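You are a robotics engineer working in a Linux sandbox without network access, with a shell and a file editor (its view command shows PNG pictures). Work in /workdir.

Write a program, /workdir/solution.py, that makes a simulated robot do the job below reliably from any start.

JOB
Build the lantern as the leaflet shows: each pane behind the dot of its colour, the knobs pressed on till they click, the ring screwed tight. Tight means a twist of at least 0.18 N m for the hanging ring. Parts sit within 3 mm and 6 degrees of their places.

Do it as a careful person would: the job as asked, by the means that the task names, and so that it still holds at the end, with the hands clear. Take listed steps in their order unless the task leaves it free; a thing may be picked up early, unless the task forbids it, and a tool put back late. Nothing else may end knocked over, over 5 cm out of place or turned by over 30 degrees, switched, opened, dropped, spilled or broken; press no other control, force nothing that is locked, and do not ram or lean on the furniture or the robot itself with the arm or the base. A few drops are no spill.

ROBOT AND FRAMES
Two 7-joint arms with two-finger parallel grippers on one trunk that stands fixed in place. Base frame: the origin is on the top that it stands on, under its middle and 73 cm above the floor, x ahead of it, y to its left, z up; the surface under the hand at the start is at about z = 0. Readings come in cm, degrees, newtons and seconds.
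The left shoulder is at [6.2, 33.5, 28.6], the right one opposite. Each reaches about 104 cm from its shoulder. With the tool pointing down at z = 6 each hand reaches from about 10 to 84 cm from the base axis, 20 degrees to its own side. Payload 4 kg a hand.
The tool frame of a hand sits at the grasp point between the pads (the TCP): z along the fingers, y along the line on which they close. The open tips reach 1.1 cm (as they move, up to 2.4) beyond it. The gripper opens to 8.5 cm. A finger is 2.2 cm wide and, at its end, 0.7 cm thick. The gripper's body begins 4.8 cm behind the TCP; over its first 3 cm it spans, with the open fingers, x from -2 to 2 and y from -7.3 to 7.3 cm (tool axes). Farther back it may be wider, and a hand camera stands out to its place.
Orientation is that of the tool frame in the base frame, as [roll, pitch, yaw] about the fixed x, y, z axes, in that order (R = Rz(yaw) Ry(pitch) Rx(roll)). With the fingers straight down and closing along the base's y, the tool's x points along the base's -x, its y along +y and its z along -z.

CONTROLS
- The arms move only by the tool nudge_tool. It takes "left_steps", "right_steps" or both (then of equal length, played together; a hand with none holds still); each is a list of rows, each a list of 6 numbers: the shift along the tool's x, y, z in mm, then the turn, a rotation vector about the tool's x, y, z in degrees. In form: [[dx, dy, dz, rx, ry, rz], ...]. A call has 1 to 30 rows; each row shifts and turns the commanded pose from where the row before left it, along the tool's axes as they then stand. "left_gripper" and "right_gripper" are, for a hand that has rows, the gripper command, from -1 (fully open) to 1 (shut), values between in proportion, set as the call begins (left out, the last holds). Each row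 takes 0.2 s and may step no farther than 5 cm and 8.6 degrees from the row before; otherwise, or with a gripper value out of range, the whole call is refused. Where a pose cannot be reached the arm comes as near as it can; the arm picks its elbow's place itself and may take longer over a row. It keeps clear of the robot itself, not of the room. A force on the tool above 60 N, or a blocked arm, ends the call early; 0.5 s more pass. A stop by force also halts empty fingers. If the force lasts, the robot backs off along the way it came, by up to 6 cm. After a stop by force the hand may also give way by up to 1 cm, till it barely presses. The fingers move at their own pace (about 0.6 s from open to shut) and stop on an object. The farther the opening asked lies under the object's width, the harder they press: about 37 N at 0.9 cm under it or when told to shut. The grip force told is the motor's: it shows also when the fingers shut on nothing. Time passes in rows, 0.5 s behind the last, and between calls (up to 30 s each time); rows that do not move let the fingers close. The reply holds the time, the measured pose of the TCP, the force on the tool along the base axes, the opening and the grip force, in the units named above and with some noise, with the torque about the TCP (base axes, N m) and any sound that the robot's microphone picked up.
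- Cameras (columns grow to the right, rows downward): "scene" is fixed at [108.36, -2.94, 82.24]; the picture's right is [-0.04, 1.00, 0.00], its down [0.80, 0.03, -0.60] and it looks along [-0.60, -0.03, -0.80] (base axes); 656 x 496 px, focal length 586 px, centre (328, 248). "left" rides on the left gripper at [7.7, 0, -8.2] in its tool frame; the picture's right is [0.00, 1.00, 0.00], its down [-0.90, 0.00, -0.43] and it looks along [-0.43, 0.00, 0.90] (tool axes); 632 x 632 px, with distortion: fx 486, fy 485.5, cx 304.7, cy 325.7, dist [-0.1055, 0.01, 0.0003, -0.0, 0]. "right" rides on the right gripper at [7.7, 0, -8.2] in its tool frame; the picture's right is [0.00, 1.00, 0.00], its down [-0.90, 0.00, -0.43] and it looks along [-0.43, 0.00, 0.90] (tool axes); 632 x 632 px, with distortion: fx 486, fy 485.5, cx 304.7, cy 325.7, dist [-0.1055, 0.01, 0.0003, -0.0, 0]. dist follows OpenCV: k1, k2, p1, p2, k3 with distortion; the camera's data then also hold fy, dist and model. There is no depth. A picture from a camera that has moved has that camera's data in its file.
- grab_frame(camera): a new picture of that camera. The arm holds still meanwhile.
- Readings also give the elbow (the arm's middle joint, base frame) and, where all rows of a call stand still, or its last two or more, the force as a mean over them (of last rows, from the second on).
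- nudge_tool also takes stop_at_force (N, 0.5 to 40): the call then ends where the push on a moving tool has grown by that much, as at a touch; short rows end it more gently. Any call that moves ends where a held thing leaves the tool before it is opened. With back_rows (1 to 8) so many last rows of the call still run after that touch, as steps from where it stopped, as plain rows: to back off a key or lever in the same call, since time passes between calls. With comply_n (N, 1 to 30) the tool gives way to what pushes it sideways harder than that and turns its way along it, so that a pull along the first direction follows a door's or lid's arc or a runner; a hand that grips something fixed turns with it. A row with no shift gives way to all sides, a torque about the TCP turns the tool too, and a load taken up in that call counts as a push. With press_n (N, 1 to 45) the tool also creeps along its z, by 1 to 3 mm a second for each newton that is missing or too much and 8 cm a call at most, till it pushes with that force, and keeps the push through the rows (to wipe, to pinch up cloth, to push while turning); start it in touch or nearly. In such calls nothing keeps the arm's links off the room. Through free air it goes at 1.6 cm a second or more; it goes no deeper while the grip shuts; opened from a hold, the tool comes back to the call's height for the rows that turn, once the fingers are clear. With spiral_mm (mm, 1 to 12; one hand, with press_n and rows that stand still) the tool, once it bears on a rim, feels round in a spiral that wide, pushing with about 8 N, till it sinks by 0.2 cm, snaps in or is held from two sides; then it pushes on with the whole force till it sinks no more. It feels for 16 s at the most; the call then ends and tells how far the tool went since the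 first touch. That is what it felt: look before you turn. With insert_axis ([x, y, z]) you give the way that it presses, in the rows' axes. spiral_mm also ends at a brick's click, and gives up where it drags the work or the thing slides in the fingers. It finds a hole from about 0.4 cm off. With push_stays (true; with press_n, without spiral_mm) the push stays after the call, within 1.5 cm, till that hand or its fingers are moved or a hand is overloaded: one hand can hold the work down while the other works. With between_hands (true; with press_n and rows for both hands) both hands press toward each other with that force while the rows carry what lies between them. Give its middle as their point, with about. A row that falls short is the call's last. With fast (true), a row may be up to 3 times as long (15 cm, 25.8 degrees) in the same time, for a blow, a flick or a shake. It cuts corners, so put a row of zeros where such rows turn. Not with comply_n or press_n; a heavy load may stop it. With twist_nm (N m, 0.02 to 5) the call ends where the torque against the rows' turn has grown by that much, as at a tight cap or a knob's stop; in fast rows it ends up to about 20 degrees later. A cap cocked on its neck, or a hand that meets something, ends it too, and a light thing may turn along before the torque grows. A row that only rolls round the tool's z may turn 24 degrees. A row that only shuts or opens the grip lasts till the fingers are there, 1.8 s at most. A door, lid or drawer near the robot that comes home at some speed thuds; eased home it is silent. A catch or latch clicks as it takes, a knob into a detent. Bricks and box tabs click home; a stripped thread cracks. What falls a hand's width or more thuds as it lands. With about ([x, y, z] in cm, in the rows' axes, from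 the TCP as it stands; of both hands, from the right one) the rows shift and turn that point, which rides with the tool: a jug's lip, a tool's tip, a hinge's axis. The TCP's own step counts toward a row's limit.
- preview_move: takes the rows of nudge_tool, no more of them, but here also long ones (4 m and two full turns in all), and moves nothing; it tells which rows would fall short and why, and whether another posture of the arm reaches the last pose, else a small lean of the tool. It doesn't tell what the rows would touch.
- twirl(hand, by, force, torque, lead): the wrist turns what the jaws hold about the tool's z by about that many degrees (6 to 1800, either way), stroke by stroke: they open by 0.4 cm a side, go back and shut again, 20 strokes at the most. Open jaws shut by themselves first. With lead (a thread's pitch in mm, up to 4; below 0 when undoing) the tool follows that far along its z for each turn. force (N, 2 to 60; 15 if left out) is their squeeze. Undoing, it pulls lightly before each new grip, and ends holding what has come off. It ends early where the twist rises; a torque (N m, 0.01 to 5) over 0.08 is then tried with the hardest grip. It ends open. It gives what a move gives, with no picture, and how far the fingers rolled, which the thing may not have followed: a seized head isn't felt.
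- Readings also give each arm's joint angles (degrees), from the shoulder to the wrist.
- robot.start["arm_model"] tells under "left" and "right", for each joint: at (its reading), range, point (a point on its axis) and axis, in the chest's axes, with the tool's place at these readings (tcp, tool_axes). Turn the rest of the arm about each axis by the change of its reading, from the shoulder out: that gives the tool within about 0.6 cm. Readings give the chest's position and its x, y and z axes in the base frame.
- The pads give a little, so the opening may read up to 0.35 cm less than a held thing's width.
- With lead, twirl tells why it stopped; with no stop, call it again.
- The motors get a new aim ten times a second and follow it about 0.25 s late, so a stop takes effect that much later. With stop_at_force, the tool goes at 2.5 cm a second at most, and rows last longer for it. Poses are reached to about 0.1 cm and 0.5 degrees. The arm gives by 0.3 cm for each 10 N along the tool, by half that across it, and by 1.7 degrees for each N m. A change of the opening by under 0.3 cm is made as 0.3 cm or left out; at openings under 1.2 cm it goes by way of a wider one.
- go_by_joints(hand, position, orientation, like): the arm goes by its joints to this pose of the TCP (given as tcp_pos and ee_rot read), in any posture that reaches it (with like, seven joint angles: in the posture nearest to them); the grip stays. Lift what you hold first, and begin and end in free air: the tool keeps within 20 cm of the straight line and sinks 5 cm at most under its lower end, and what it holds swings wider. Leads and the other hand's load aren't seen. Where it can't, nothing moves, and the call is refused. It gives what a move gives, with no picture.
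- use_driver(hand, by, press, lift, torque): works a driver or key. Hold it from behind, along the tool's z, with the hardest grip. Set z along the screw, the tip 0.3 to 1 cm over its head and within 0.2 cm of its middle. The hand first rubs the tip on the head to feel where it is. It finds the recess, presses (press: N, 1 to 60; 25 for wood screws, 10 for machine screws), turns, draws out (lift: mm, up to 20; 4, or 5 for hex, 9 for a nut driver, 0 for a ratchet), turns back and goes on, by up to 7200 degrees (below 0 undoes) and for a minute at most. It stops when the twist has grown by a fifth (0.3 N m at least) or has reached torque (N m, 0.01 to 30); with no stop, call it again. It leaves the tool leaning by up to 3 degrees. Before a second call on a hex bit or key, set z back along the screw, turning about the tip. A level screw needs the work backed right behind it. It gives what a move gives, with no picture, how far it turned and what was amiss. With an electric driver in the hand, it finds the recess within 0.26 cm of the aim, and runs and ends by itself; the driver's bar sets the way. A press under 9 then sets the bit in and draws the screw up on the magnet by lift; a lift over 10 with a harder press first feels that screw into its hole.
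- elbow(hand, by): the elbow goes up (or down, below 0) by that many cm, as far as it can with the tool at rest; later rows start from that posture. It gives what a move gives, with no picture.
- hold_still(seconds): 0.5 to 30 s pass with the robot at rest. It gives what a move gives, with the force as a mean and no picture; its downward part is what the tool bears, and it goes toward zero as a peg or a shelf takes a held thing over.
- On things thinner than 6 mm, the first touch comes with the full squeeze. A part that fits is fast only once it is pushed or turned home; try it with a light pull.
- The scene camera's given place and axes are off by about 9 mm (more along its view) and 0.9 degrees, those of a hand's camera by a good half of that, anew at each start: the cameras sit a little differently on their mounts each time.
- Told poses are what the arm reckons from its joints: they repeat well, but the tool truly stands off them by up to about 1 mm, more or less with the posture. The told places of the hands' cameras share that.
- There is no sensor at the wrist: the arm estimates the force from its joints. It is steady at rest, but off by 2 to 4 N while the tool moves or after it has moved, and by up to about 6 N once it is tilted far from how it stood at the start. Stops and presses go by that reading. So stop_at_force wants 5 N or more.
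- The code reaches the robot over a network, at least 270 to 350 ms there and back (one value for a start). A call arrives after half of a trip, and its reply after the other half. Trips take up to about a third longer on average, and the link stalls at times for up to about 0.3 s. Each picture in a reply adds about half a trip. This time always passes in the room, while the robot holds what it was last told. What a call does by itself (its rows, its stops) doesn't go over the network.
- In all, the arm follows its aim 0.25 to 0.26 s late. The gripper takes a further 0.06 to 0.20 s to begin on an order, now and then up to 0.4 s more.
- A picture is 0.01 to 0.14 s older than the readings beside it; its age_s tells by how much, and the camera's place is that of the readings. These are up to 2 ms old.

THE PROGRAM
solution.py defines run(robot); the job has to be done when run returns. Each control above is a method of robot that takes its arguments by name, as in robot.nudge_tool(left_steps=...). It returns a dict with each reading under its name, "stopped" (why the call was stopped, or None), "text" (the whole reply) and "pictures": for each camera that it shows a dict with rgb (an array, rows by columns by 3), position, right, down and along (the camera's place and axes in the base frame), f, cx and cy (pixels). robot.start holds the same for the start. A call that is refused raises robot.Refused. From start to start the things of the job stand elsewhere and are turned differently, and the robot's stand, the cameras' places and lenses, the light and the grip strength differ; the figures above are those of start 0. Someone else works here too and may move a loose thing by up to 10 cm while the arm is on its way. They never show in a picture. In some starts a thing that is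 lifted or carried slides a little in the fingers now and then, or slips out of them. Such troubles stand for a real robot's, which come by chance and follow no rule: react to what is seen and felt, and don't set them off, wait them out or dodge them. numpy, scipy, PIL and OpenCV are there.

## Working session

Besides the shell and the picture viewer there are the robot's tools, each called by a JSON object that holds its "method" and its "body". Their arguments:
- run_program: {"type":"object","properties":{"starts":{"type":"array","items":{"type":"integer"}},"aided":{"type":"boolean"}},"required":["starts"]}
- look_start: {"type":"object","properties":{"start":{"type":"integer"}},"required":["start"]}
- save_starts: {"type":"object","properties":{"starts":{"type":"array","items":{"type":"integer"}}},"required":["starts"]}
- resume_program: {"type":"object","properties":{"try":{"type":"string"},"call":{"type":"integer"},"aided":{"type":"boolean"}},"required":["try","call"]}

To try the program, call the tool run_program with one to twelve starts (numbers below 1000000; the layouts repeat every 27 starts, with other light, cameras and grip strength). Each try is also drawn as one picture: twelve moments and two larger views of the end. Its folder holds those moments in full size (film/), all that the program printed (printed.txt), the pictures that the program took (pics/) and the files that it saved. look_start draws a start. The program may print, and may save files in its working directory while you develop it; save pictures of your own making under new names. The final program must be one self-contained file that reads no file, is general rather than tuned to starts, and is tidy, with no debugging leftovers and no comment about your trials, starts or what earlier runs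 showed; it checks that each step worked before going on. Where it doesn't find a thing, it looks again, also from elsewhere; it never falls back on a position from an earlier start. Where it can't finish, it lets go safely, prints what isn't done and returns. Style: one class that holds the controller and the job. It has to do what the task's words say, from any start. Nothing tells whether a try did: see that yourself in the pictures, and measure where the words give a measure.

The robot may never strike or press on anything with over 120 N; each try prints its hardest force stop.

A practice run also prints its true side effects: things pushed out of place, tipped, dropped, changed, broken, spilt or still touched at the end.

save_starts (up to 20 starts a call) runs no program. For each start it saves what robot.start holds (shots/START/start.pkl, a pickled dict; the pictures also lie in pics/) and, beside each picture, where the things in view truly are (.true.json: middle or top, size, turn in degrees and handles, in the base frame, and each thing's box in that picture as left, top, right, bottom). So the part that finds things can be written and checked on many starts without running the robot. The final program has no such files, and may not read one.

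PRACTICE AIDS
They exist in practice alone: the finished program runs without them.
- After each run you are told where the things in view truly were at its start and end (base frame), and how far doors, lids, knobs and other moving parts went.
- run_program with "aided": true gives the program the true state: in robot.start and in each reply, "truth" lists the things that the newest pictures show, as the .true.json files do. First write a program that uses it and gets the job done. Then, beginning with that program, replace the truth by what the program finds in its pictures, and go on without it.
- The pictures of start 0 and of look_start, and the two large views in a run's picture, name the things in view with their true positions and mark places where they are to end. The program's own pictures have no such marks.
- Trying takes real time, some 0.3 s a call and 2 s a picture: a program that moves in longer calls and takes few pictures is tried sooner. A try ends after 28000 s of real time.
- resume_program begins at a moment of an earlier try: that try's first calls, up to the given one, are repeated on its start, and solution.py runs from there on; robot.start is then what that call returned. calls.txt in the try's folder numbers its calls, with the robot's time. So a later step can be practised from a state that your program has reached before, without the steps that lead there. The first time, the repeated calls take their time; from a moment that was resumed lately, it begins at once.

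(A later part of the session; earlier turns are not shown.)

View /workdir/tmp/m0.png

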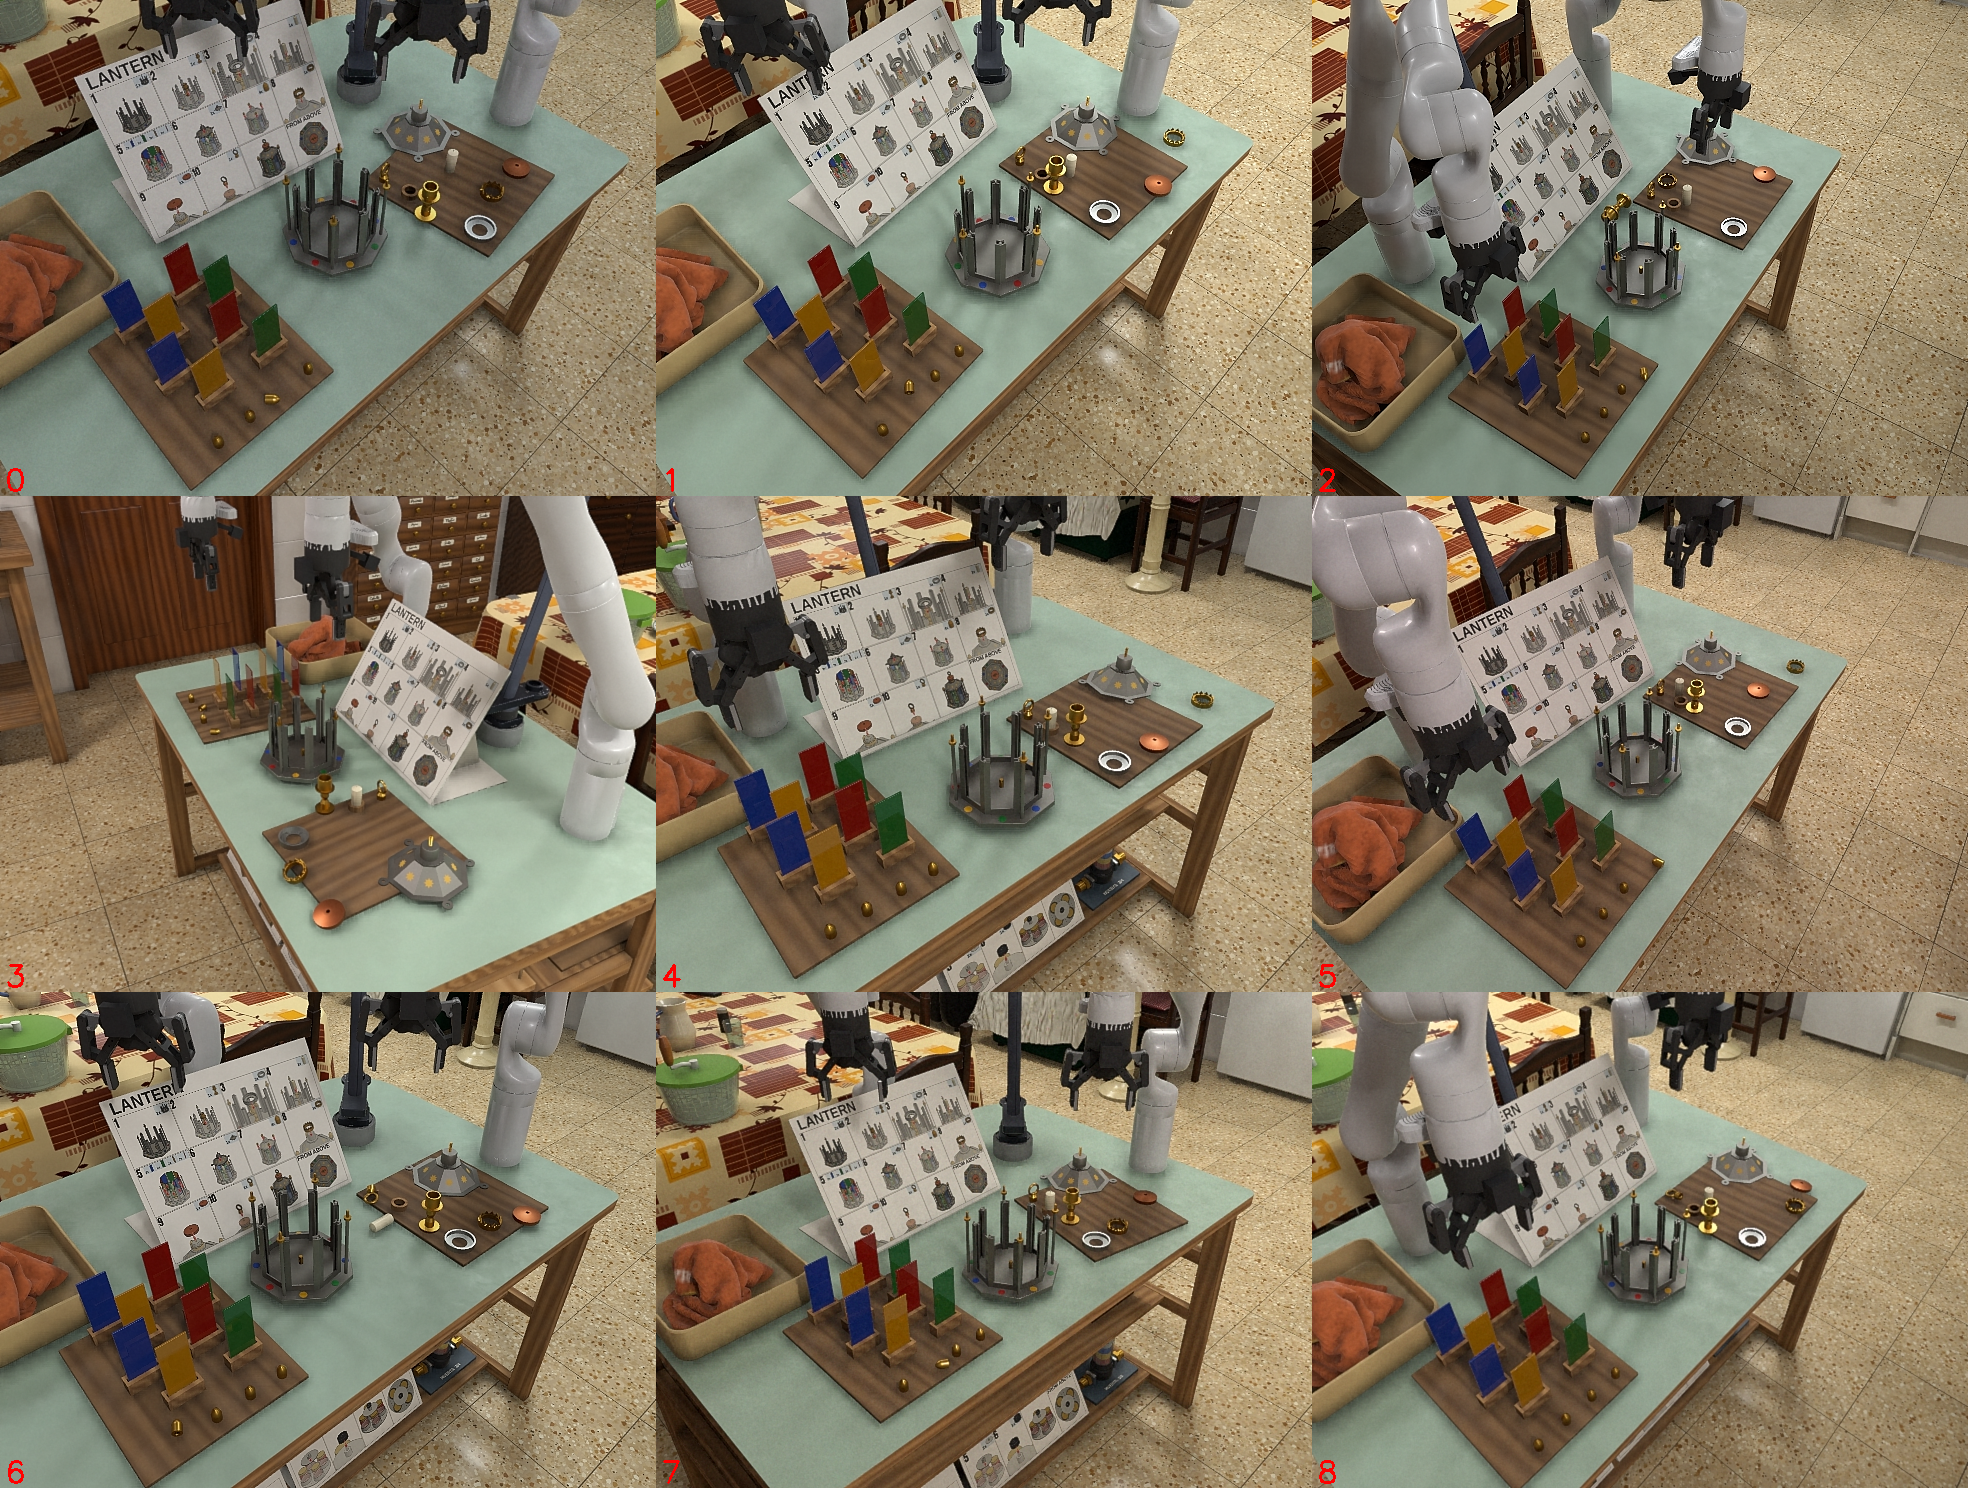

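View /workdir/tmp/m1.png

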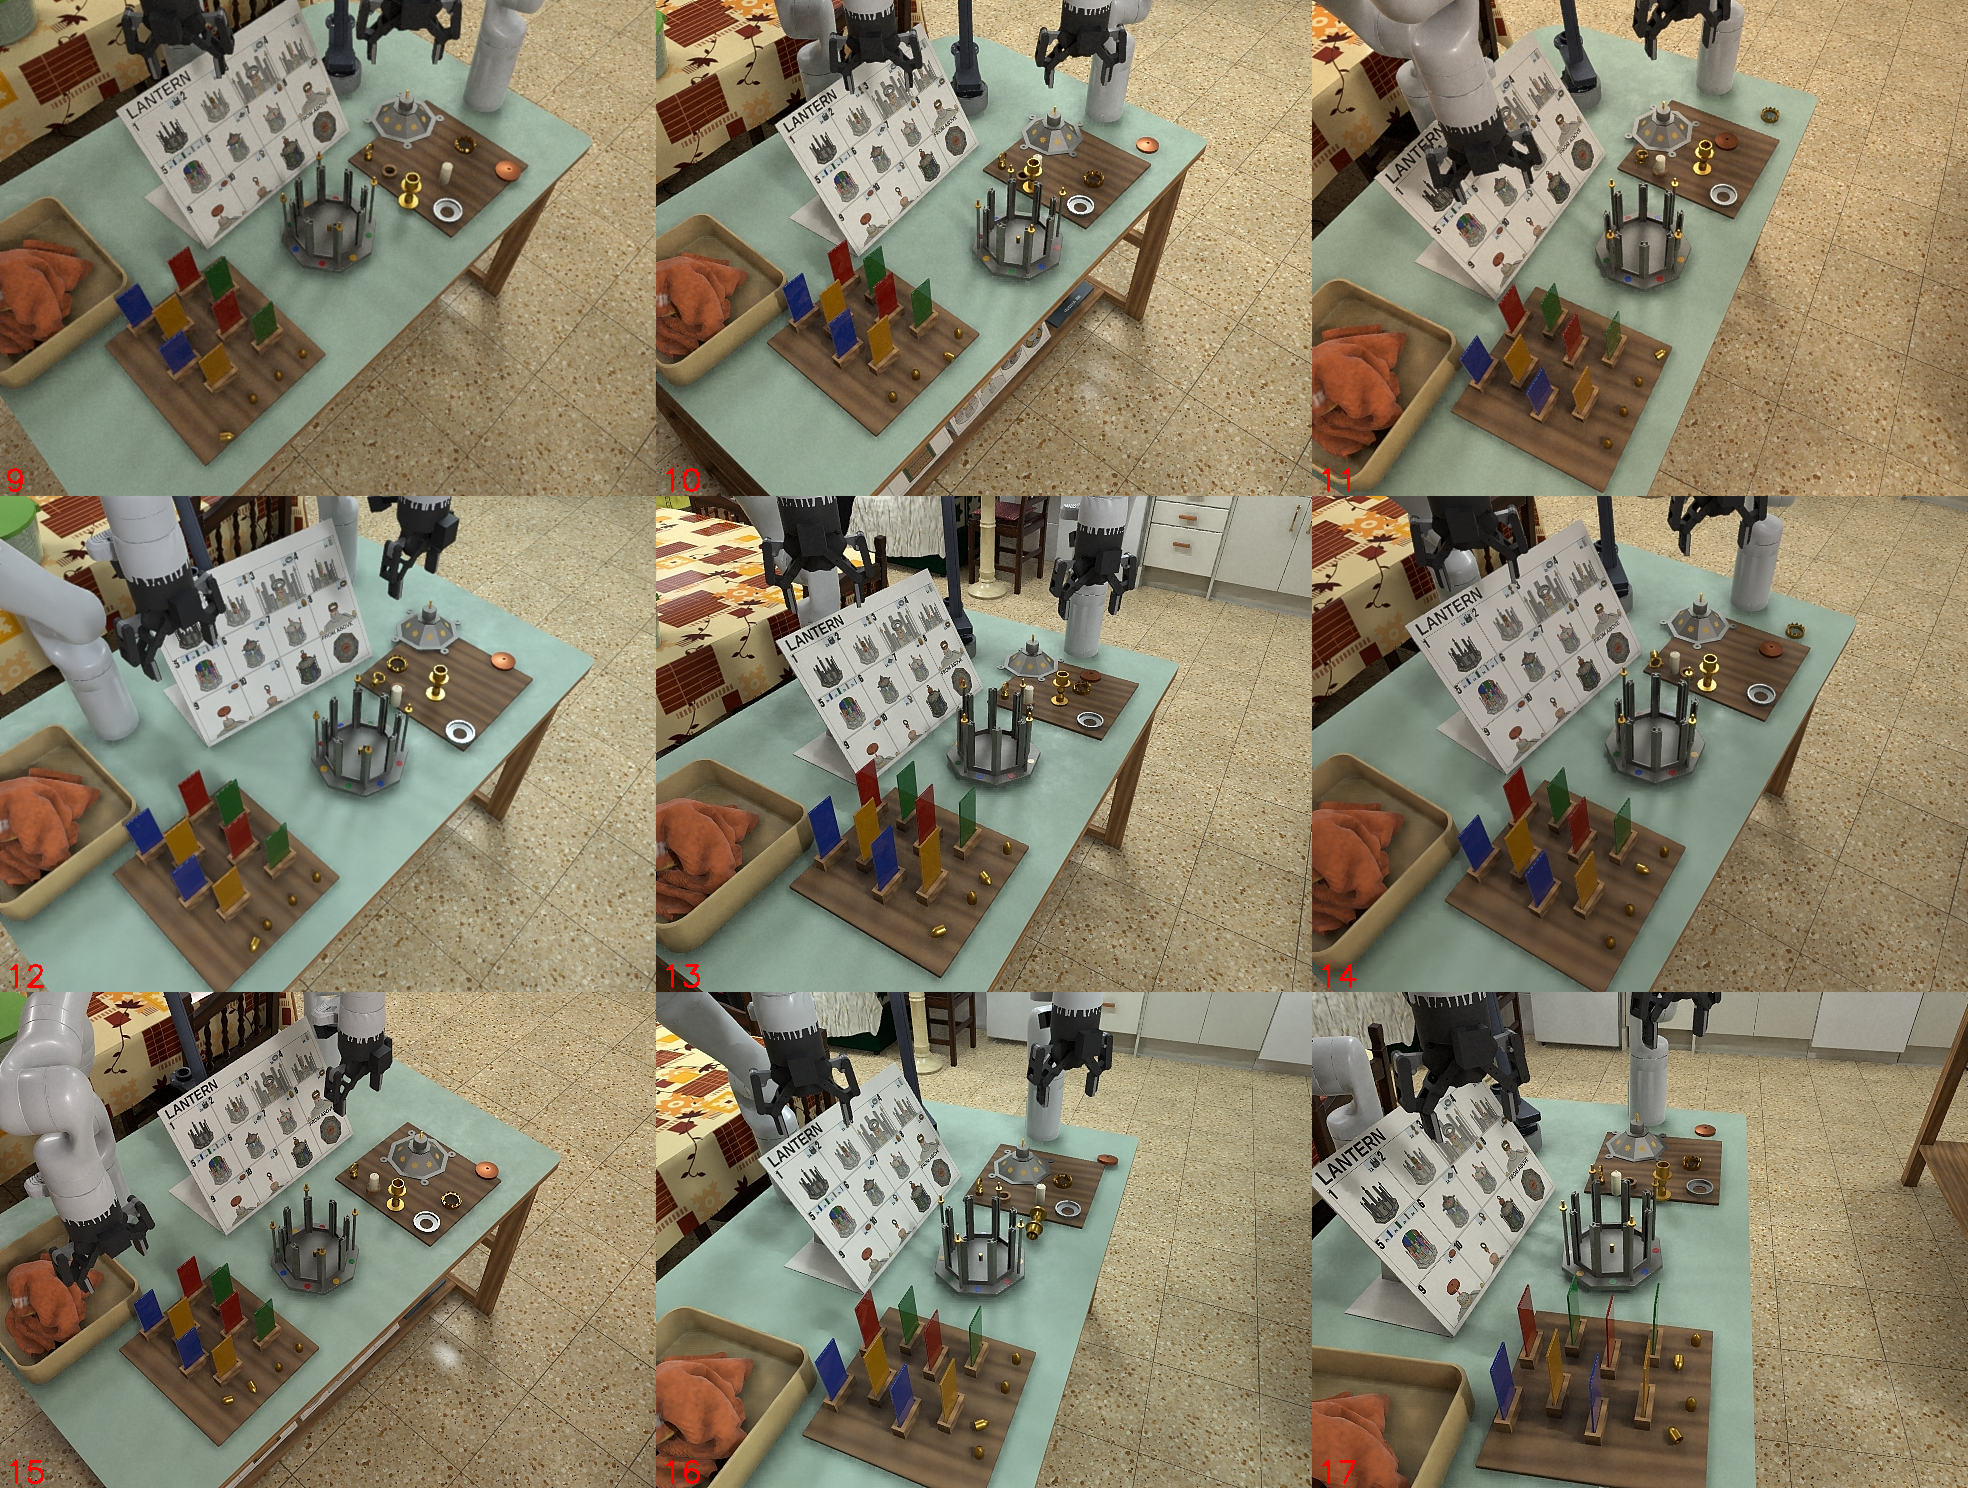

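View /workdir/tmp/m2.png

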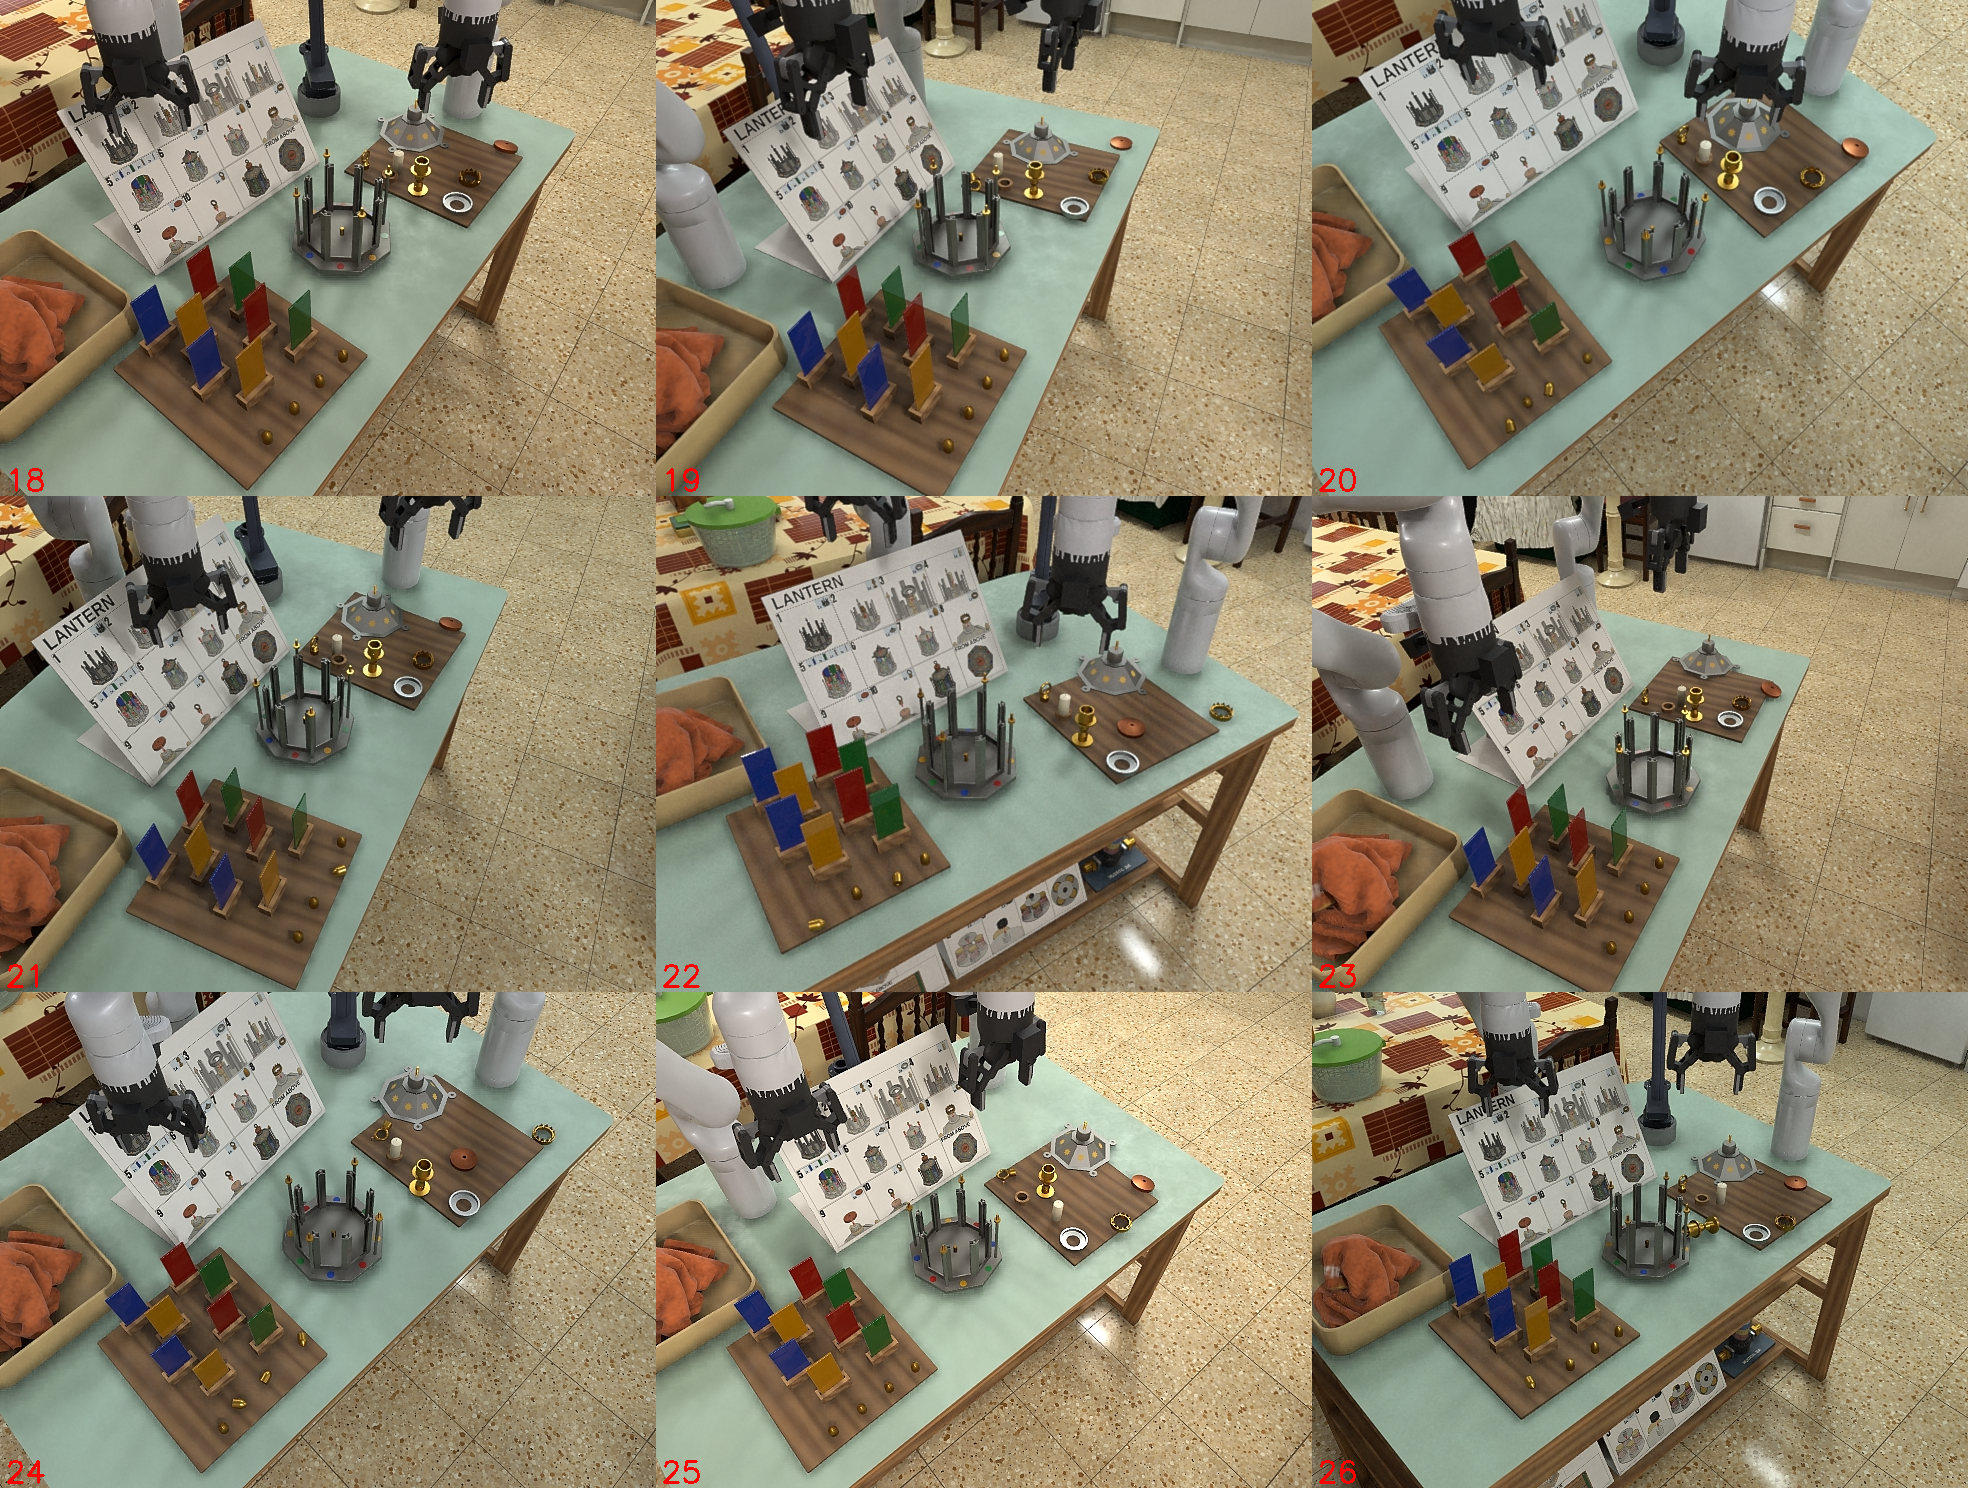

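```bash
cd /workdir; cat > tmp/tab.py <<'E'
import json,pickle,numpy as np
from collections import defaultdict
T=defaultdict(dict)
for s in range(40):
    for c in ['scene','left','right']:
        for t in json.load(open(f'shots/{s}/pics/000_{c}.true.json'))['things']:
            T[t['name']].setdefault(s,{})[tuple(t['centre'])]=t
print({k:len(v) for k,v in T.items()})
for n in T:
    if 'pane' in n: continue
    print(n)
    for s in sorted(T[n]):
        if s>28: continue
        print('  ',s,' | '.join(f"{t['centre']} {t['yaw']} t{t['tilt']} {t['foot_top_z']}"+(str({k:v for k,v in t.items() if k not in ('name','centre','size','yaw','tilt','foot_top_z','box')}) if len(t)>7 else '') for t in T[n][s].values()))
E
python3 tmp/tab.py
```

```text
{'lantern frame': 40, 'lantern candlestick': 40, 'drip pan': 40, 'lantern candle': 40, 'red lantern pane': 40, 'yellow lantern pane': 40, 'green lantern pane': 40, 'blue lantern pane': 40, 'lantern roof': 40, 'lantern crown': 40, 'smoke hood': 40, 'acorn knob': 40}
lantern frame
   0 [43.0, -3.7, 7.6] -46.0 t0 [0.0, 15.2]
   1 [48.4, 0.8, 7.6] -178.0 t0 [0.0, 15.2]
   2 [47.8, -9.9, 7.6] -135.0 t0 [0.0, 15.2]
   3 [45.1, -10.4, 7.6] -14.0 t0 [0.0, 15.2]
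   4 [52.4, -10.0, 7.6] 28.0 t0 [0.0, 15.2]
   5 [44.9, -10.7, 7.6] 63.0 t0 [0.0, 15.2]
   6 [46.5, -6.9, 7.6] 122.0 t0 [0.0, 15.2]
   7 [51.1, -0.9, 7.6] -35.0 t0 [0.0, 15.2]
   8 [47.1, -8.1, 7.6] 101.0 t0 [0.0, 15.2]
   9 [44.5, -2.4, 7.6] -32.0 t0 [0.0, 15.2]
   10 [48.9, 6.5, 7.6] 51.0 t0 [0.0, 15.2]
   11 [48.6, -1.0, 7.6] -19.0 t0 [0.0, 15.2]
   12 [48.0, -5.5, 7.6] 4.0 t0 [0.0, 15.2]
   13 [45.5, -2.4, 7.6] 168.0 t0 [0.0, 15.2]
   14 [46.5, -1.4, 7.6] -14.0 t0 [0.0, 15.2]
   15 [46.9, -11.4, 7.6] -79.0 t0 [0.0, 15.2]
   16 [46.4, -3.0, 7.6] -5.0 t0 [0.0, 15.2]
   17 [45.9, -5.5, 7.6] -146.0 t0 [0.0, 15.2]
   18 [44.8, -2.4, 7.6] 146.0 t0 [0.0, 15.2]
   19 [42.8, -8.8, 7.6] -74.0 t0 [0.0, 15.2]
   20 [46.4, 1.6, 7.6] -139.0 t0 [0.0, 15.2]
   21 [43.8, -3.2, 7.6] -54.0 t0 [0.0, 15.2]
   22 [48.1, -5.6, 7.6] 34.0 t0 [0.0, 15.2]
   23 [49.9, -11.4, 7.6] -67.0 t0 [0.0, 15.2]
   24 [48.0, -1.6, 7.6] 19.0 t0 [0.0, 15.2]
   25 [44.8, -8.4, 7.6] 85.0 t0 [0.0, 15.2]
   26 [46.5, -2.0, 7.6] 19.0 t0 [0.0, 15.2]
   27 [43.0, -3.7, 7.6] -46.0 t0 [0.0, 15.2]
   28 [48.4, 0.8, 7.6] -178.0 t0 [0.0, 15.2]
lantern candlestick
   0 [37.4, 12.7, 4.6] -47.0 t0 [0.8, 8.3]
   1 [32.5, 12.0, 4.6] -89.0 t0 [0.8, 8.3]
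   2 [33.0, 2.6, 1.9] 4.0 t89 [-0.6, 4.3]
   3 [48.7, 7.4, 4.6] 76.0 t0 [0.8, 8.3]
   4 [50.5, 9.4, 4.6] 153.0 t0 [0.8, 8.3]
   5 [45.4, 10.9, 4.6] -2.0 t0 [0.8, 8.3]
   6 [33.6, 15.8, 4.6] 10.0 t0 [0.8, 8.3]
   7 [33.0, 11.9, 4.6] -22.0 t0 [0.8, 8.3]
   8 [49.2, 10.4, 4.6] 114.0 t0 [0.8, 8.3]
   9 [36.9, 13.4, 4.6] 13.0 t0 [0.8, 8.3]
   10 [32.7, 11.5, 4.6] -127.0 t0 [0.8, 8.3]
   11 [32.8, 18.3, 4.6] 56.0 t0 [0.8, 8.3]
   12 [48.8, 17.2, 4.6] -7.0 t0 [0.8, 8.3]
   13 [30.1, 17.5, 4.6] 21.0 t0 [0.8, 8.3]
   14 [33.4, 13.1, 4.6] -102.0 t0 [0.8, 8.3]
   15 [49.5, 11.2, 4.6] 90.0 t0 [0.8, 8.3]
   16 [41.4, 11.8, 1.9] 52.0 t90 [-0.8, 4.6]
   17 [36.5, 13.3, 4.6] 96.0 t0 [0.8, 8.3]
   18 [34.2, 14.6, 4.6] 135.0 t0 [0.8, 8.3]
   19 [49.5, 11.2, 4.6] 90.0 t0 [0.8, 8.3]
   20 [34.2, 14.6, 4.6] 135.0 t0 [0.8, 8.3]
   21 [34.5, 14.1, 4.6] -104.0 t0 [0.8, 8.3]
   22 [37.5, 13.9, 4.6] -92.0 t0 [0.8, 8.3]
   23 [49.5, 11.2, 4.6] 90.0 t0 [0.8, 8.3]
   24 [37.1, 14.4, 4.6] -78.0 t0 [0.8, 8.3]
   25 [44.6, 16.6, 4.6] -99.0 t0 [0.8, 8.3]
   26 [40.9, 8.9, 2.5] 35.0 t79 [-0.1, 5.1]
   27 [37.4, 12.7, 4.6] -47.0 t0 [0.8, 8.3]
   28 [32.5, 12.0, 4.6] -89.0 t0 [0.8, 8.3]
drip pan
   0 [40.7, 22.2, 1.4] 143.0 t0 [0.8, 1.9]
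   1 [39.6, 20.9, 1.4] 135.0 t0 [0.8, 1.9]
   2 [57.8, 11.8, 1.4] 90.0 t0 [0.8, 1.9]
   3 [57.9, 13.2, 1.4] -104.0 t0 [0.8, 1.9]
   4 [60.1, 9.7, 1.4] 93.0 t0 [0.8, 1.9]
   5 [56.8, 10.5, 1.4] 88.0 t0 [0.8, 1.9]
   6 [37.9, 21.1, 1.4] 135.0 t0 [0.8, 1.9]
   7 [41.5, 16.5, 1.4] 124.0 t0 [0.8, 1.9]
   8 [58.3, 13.7, 1.4] 91.0 t0 [0.8, 1.9]
   9 [39.6, 20.9, 1.4] 135.0 t0 [0.8, 1.9]
   10 [39.6, 20.9, 1.4] 135.0 t0 [0.8, 1.9]
   11 [41.5, 19.4, 1.4] 131.0 t0 [0.8, 1.9]
   12 [58.7, 12.1, 1.4] -3.0 t0 [0.8, 1.9]
   13 [39.6, 20.9, 1.4] 135.0 t0 [0.8, 1.9]
   14 [39.1, 22.7, 1.4] 37.0 t0 [0.8, 1.9]
   15 [57.8, 11.8, 1.4] 90.0 t0 [0.8, 1.9]
   16 [39.6, 20.9, 1.4] 135.0 t0 [0.8, 1.9]
   17 [39.6, 20.9, 1.4] 135.0 t0 [0.8, 1.9]
   18 [39.6, 20.9, 1.4] 135.0 t0 [0.8, 1.9]
   19 [58.8, 10.0, 1.4] 140.0 t0 [0.8, 1.9]
   20 [38.2, 22.1, 1.4] -40.0 t0 [0.8, 1.9]
   21 [41.6, 18.9, 1.4] 120.0 t0 [0.8, 1.9]
   22 [42.5, 21.3, 1.4] 129.0 t0 [0.8, 1.9]
   23 [57.5, 13.1, 1.4] -108.0 t0 [0.8, 1.9]
   24 [40.9, 22.3, 1.4] 62.0 t0 [0.8, 1.9]
   25 [57.8, 11.8, 1.4] 90.0 t0 [0.8, 1.9]
   26 [41.2, 20.7, 1.4] -113.0 t0 [0.8, 1.9]
   27 [40.7, 22.2, 1.4] 143.0 t0 [0.8, 1.9]
   28 [39.6, 20.9, 1.4] 135.0 t0 [0.8, 1.9]
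lantern candle
   0 [25.4, 18.0, 3.3] 104.0 t0 [0.8, 5.8]
   1 [28.8, 15.5, 3.3] -133.0 t0 [0.8, 5.8]
   2 [44.8, 13.8, 3.3] 163.0 t0 [0.8, 5.8]
   3 [43.1, 9.8, 3.3] 95.0 t0 [0.8, 5.8]
   4 [45.4, 8.2, 3.3] 93.0 t0 [0.8, 5.8]
   5 [40.1, 12.5, 3.3] -42.0 t0 [0.8, 5.8]
   6 [33.4, 6.8, 1.0] -135.0 t90 [-0.4, 2.3]
   7 [29.6, 7.7, 3.3] 124.0 t0 [0.8, 5.8]
   8 [44.5, 16.4, 3.3] 171.0 t0 [0.8, 5.8]
   9 [31.5, 21.1, 3.3] -13.0 t0 [0.8, 5.8]
   10 [27.9, 13.2, 3.3] -129.0 t0 [0.8, 5.8]
   11 [30.7, 9.2, 3.3] 131.0 t0 [0.8, 5.8]
   12 [44.3, 9.5, 3.3] -73.0 t0 [0.8, 5.8]
   13 [29.6, 10.0, 3.3] 135.0 t0 [0.8, 5.8]
   14 [27.5, 7.7, 3.3] 162.0 t0 [0.8, 5.8]
   15 [43.0, 11.2, 3.3] 90.0 t0 [0.8, 5.8]
   16 [34.2, 16.8, 3.3] 53.0 t0 [0.8, 5.8]
   17 [30.3, 6.4, 3.3] -72.0 t0 [0.8, 5.8]
   18 [27.7, 12.0, 3.3] -154.0 t0 [0.8, 5.8]
   19 [39.5, 15.3, 3.3] 62.0 t0 [0.8, 5.8]
   20 [29.6, 10.0, 3.3] 135.0 t0 [0.8, 5.8]
   21 [27.3, 9.0, 3.3] -157.0 t0 [0.8, 5.8]
   22 [31.1, 9.6, 3.3] 135.0 t0 [0.8, 5.8]
   23 [44.9, 14.4, 3.3] 38.0 t0 [0.8, 5.8]
   24 [29.6, 10.0, 3.3] 135.0 t0 [0.8, 5.8]
   25 [51.2, 13.4, 3.3] -177.0 t0 [0.8, 5.8]
   26 [29.6, 14.1, 3.3] -166.0 t0 [0.8, 5.8]
   27 [25.4, 18.0, 3.3] 104.0 t0 [0.8, 5.8]
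   28 [28.8, 15.5, 3.3] -133.0 t0 [0.8, 5.8]
lantern roof
   0 [14.6, 12.1, 5.0] 45.0 t0 [0.8, 9.2]
   1 [15.3, 19.8, 5.0] 69.0 t0 [0.8, 9.2]
   2 [38.8, 33.7, 4.9] -52.0 t5 [-0.1, 9.9]
   3 [40.8, 31.3, 5.0] 35.0 t0 [0.8, 9.2]
   4 [42.7, 31.7, 4.9] -81.0 t6 [-0.1, 10.0]
   5 [38.4, 29.3, 5.0] -85.0 t0 [0.8, 9.2]
   6 [16.7, 20.1, 5.0] 25.0 t0 [0.8, 9.2]
   7 [15.1, 15.2, 5.0] 129.0 t0 [0.8, 9.2]
   8 [41.2, 34.2, 5.0] -35.0 t0 [0.8, 9.2]
   9 [13.8, 14.1, 5.0] -133.0 t0 [0.8, 9.2]
   10 [15.3, 18.7, 5.0] 162.0 t0 [0.8, 9.2]
   11 [18.5, 14.4, 5.0] -140.0 t0 [0.8, 9.2]
   12 [35.0, 31.8, 4.9] -159.0 t4 [-0.1, 9.9]
   13 [11.7, 16.8, 5.0] -136.0 t0 [0.8, 9.2]
   14 [13.4, 17.6, 5.0] 26.0 t0 [0.8, 9.2]
   15 [43.7, 26.1, 5.0] -85.0 t0 [0.8, 9.2]
   16 [20.2, 19.4, 5.0] 135.0 t0 [0.8, 9.2]
   17 [17.2, 21.3, 5.0] 137.0 t0 [0.8, 9.2]
   18 [14.9, 18.6, 5.0] 89.0 t0 [0.8, 9.2]
   19 [44.3, 28.5, 5.0] 142.0 t0 [0.8, 9.2]
   20 [20.2, 17.5, 5.0] 122.0 t0 [0.8, 9.2]
   21 [18.4, 20.7, 5.0] 88.0 t0 [0.8, 9.2]
   22 [15.3, 18.0, 5.0] 8.0 t0 [0.8, 9.2]
   23 [43.6, 34.7, 5.0] 62.0 t5 [-0.1, 10.0]
   24 [14.0, 14.6, 5.0] -132.0 t0 [0.8, 9.2]
   25 [40.3, 32.0, 5.0] -160.0 t0 [0.8, 9.2]
   26 [14.4, 16.8, 5.0] -155.0 t0 [0.8, 9.2]
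   27 [14.6, 12.1, 5.0] 45.0 t0 [0.8, 9.2]
   28 [15.3, 19.8, 5.0] 69.0 t0 [0.8, 9.2]
lantern crown
   0 [31.5, 25.5, 1.7] -137.0 t0 [0.8, 2.5]
   1 [18.3, 38.5, 0.9] 92.0 t0 [0.0, 1.7]
   2 [37.6, 17.3, 1.7] 123.0 t0 [0.8, 2.5]
   3 [61.4, 21.4, 1.6] -10.0 t22 [-0.2, 3.4]
   4 [57.7, 39.3, 0.9] -15.0 t0 [0.0, 1.7]
   5 [57.9, 39.3, 0.9] -41.0 t0 [0.0, 1.7]
   6 [31.8, 27.3, 1.7] 135.0 t0 [0.8, 2.5]
   7 [36.1, 21.5, 1.7] 41.0 t0 [0.8, 2.5]
   8 [59.7, 29.3, 1.7] -75.0 t0 [0.8, 2.5]
   9 [21.9, 26.6, 1.7] 109.0 t0 [0.8, 2.5]
   10 [31.7, 25.3, 1.7] 148.0 t0 [0.8, 2.5]
   11 [21.9, 40.5, 0.9] 95.0 t0 [0.0, 1.7]
   12 [37.6, 18.1, 1.7] -64.0 t0 [0.8, 2.5]
   13 [26.7, 24.4, 1.7] 28.0 t0 [0.8, 2.5]
   14 [20.6, 38.7, 0.9] 149.0 t0 [0.0, 1.7]
   15 [57.8, 20.5, 1.7] 90.0 t0 [0.8, 2.5]
   16 [29.8, 25.4, 1.7] -54.0 t0 [0.8, 2.5]
   17 [31.3, 26.0, 1.7] -168.0 t0 [0.8, 2.5]
   18 [32.7, 25.7, 1.7] -24.0 t0 [0.8, 2.5]
   19 [60.1, 22.5, 1.7] -44.0 t0 [0.8, 2.5]
   20 [32.4, 30.0, 1.7] -59.0 t0 [0.8, 2.5]
   21 [35.4, 25.1, 1.7] 130.0 t0 [0.8, 2.5]
   22 [23.0, 39.8, 0.9] -131.0 t0 [0.0, 1.7]
   23 [57.8, 20.5, 1.7] 90.0 t0 [0.8, 2.5]
   24 [23.8, 40.0, 0.9] -22.0 t0 [0.0, 1.7]
   25 [61.0, 22.6, 1.7] -57.0 t0 [0.8, 2.5]
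   26 [37.2, 27.3, 1.7] 133.0 t0 [0.8, 2.5]
   27 [31.5, 25.5, 1.7] -137.0 t0 [0.8, 2.5]
   28 [18.3, 38.5, 0.9] 92.0 t0 [0.0, 1.7]
smoke hood
   0 [24.5, 31.1, 1.4] -92.0 t0 [0.8, 2.0]
   1 [32.6, 32.3, 1.4] 30.0 t0 [0.8, 2.0]
   2 [55.6, 31.7, 1.4] 174.0 t0 [0.8, 2.0]
   3 [60.5, 32.6, 1.3] -148.0 t17 [-0.3, 2.9]
   4 [60.8, 19.7, 1.4] 68.0 t0 [0.8, 2.0]
   5 [54.7, 24.7, 1.4] 44.0 t0 [0.8, 2.0]
   6 [29.1, 34.6, 1.4] 133.0 t0 [0.8, 2.0]
   7 [23.8, 29.3, 1.4] 18.0 t0 [0.8, 2.0]
   8 [56.6, 37.5, 1.1] 170.0 t11 [-0.1, 2.3]
   9 [29.1, 34.6, 1.4] -26.0 t0 [0.8, 2.0]
   10 [20.1, 40.4, 0.6] -136.0 t0 [0.0, 1.2]
   11 [27.0, 26.7, 1.4] 19.0 t0 [0.8, 2.0]
   12 [53.7, 34.9, 1.4] -157.0 t0 [0.8, 2.0]
   13 [21.4, 29.1, 1.4] -150.0 t0 [0.8, 2.0]
   14 [26.0, 30.3, 1.4] -126.0 t0 [0.8, 2.0]
   15 [58.0, 33.6, 1.4] -79.0 t0 [0.8, 2.0]
   16 [25.7, 40.9, 1.1] -134.0 t11 [0.0, 2.2]
   17 [20.2, 40.2, 0.6] 66.0 t0 [0.0, 1.2]
   18 [23.2, 37.0, 1.2] 137.0 t14 [0.0, 2.5]
   19 [60.8, 39.4, 0.6] -19.0 t0 [0.0, 1.2]
   20 [24.3, 38.6, 1.2] -139.0 t13 [0.0, 2.3]
   21 [26.4, 36.1, 1.2] -35.0 t15 [-0.2, 2.6]
   22 [32.3, 22.6, 1.4] -42.0 t0 [0.8, 2.0]
   23 [62.5, 29.5, 1.3] 51.0 t16 [-0.3, 2.9]
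   24 [30.4, 23.3, 1.4] -121.0 t0 [0.8, 2.0]
   25 [56.7, 34.9, 1.2] 77.0 t14 [-0.1, 2.5]
   26 [21.9, 32.0, 1.4] -64.0 t0 [0.8, 2.0]
   27 [24.5, 31.1, 1.4] -92.0 t0 [0.8, 2.0]
   28 [32.6, 32.3, 1.4] 30.0 t0 [0.8, 2.0]
acorn knob
   0 [69.7, -6.7, 1.9] 135.0 t0 [0.8, 2.9]
   1 [67.8, -5.6, 1.9] 139.0 t0 [0.8, 2.9]
   2 [61.3, -29.9, 1.5] -144.0 t88 [0.5, 2.6]
   3 [58.7, -28.4, 1.5] -115.0 t88 [0.5, 2.6]
   4 [59.5, -29.0, 1.9] 90.0 t0 [0.8, 2.9]
   5 [61.4, -27.3, 1.6] 108.0 t90 [0.8, 2.3]
   6 [69.4, -7.1, 1.9] 135.0 t0 [0.8, 2.9]
   7 [69.8, -6.1, 1.9] 136.0 t0 [0.8, 2.9]
   8 [59.5, -29.0, 1.9] 90.0 t0 [0.8, 2.9]
   9 [69.7, -6.7, 1.9] 135.0 t0 [0.8, 2.9]
   10 [69.6, -6.7, 1.9] 135.0 t0 [0.8, 2.9]
   11 [70.2, -5.3, 1.5] -159.0 t88 [0.5, 2.6]
   12 [59.5, -29.0, 1.9] 90.0 t0 [0.8, 2.9]
   13 [69.6, -6.7, 1.9] 135.0 t0 [0.8, 2.9]
   14 [68.9, -5.7, 1.9] 137.0 t0 [0.8, 2.9]
   15 [59.6, -28.6, 1.9] 92.0 t0 [0.8, 2.9]
   16 [69.6, -6.7, 1.9] 135.0 t0 [0.8, 2.9]
   17 [69.6, -6.7, 1.9] 135.0 t0 [0.8, 2.9]
   18 [69.8, -6.5, 1.9] 132.0 t0 [0.8, 2.9]
   19 [60.6, -29.1, 1.9] 87.0 t0 [0.8, 2.9]
   20 [69.8, -6.7, 1.9] 133.0 t0 [0.8, 2.9]
   21 [69.1, -5.2, 1.9] 138.0 t0 [0.8, 2.9]
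   22 [69.7, -6.7, 1.9] 135.0 t0 [0.8, 2.9]
   23 [59.5, -29.0, 1.9] 90.0 t0 [0.8, 2.9]
   24 [67.4, -6.5, 1.5] -84.0 t88 [0.5, 2.6]
   25 [59.3, -28.7, 1.9] 91.0 t0 [0.8, 2.9]
   26 [69.6, -6.7, 1.9] 135.0 t0 [0.8, 2.9]
   27 [69.6, -6.7, 1.9] 135.0 t0 [0.8, 2.9]
   28 [67.8, -5.6, 1.9] 139.0 t0 [0.8, 2.9]
```

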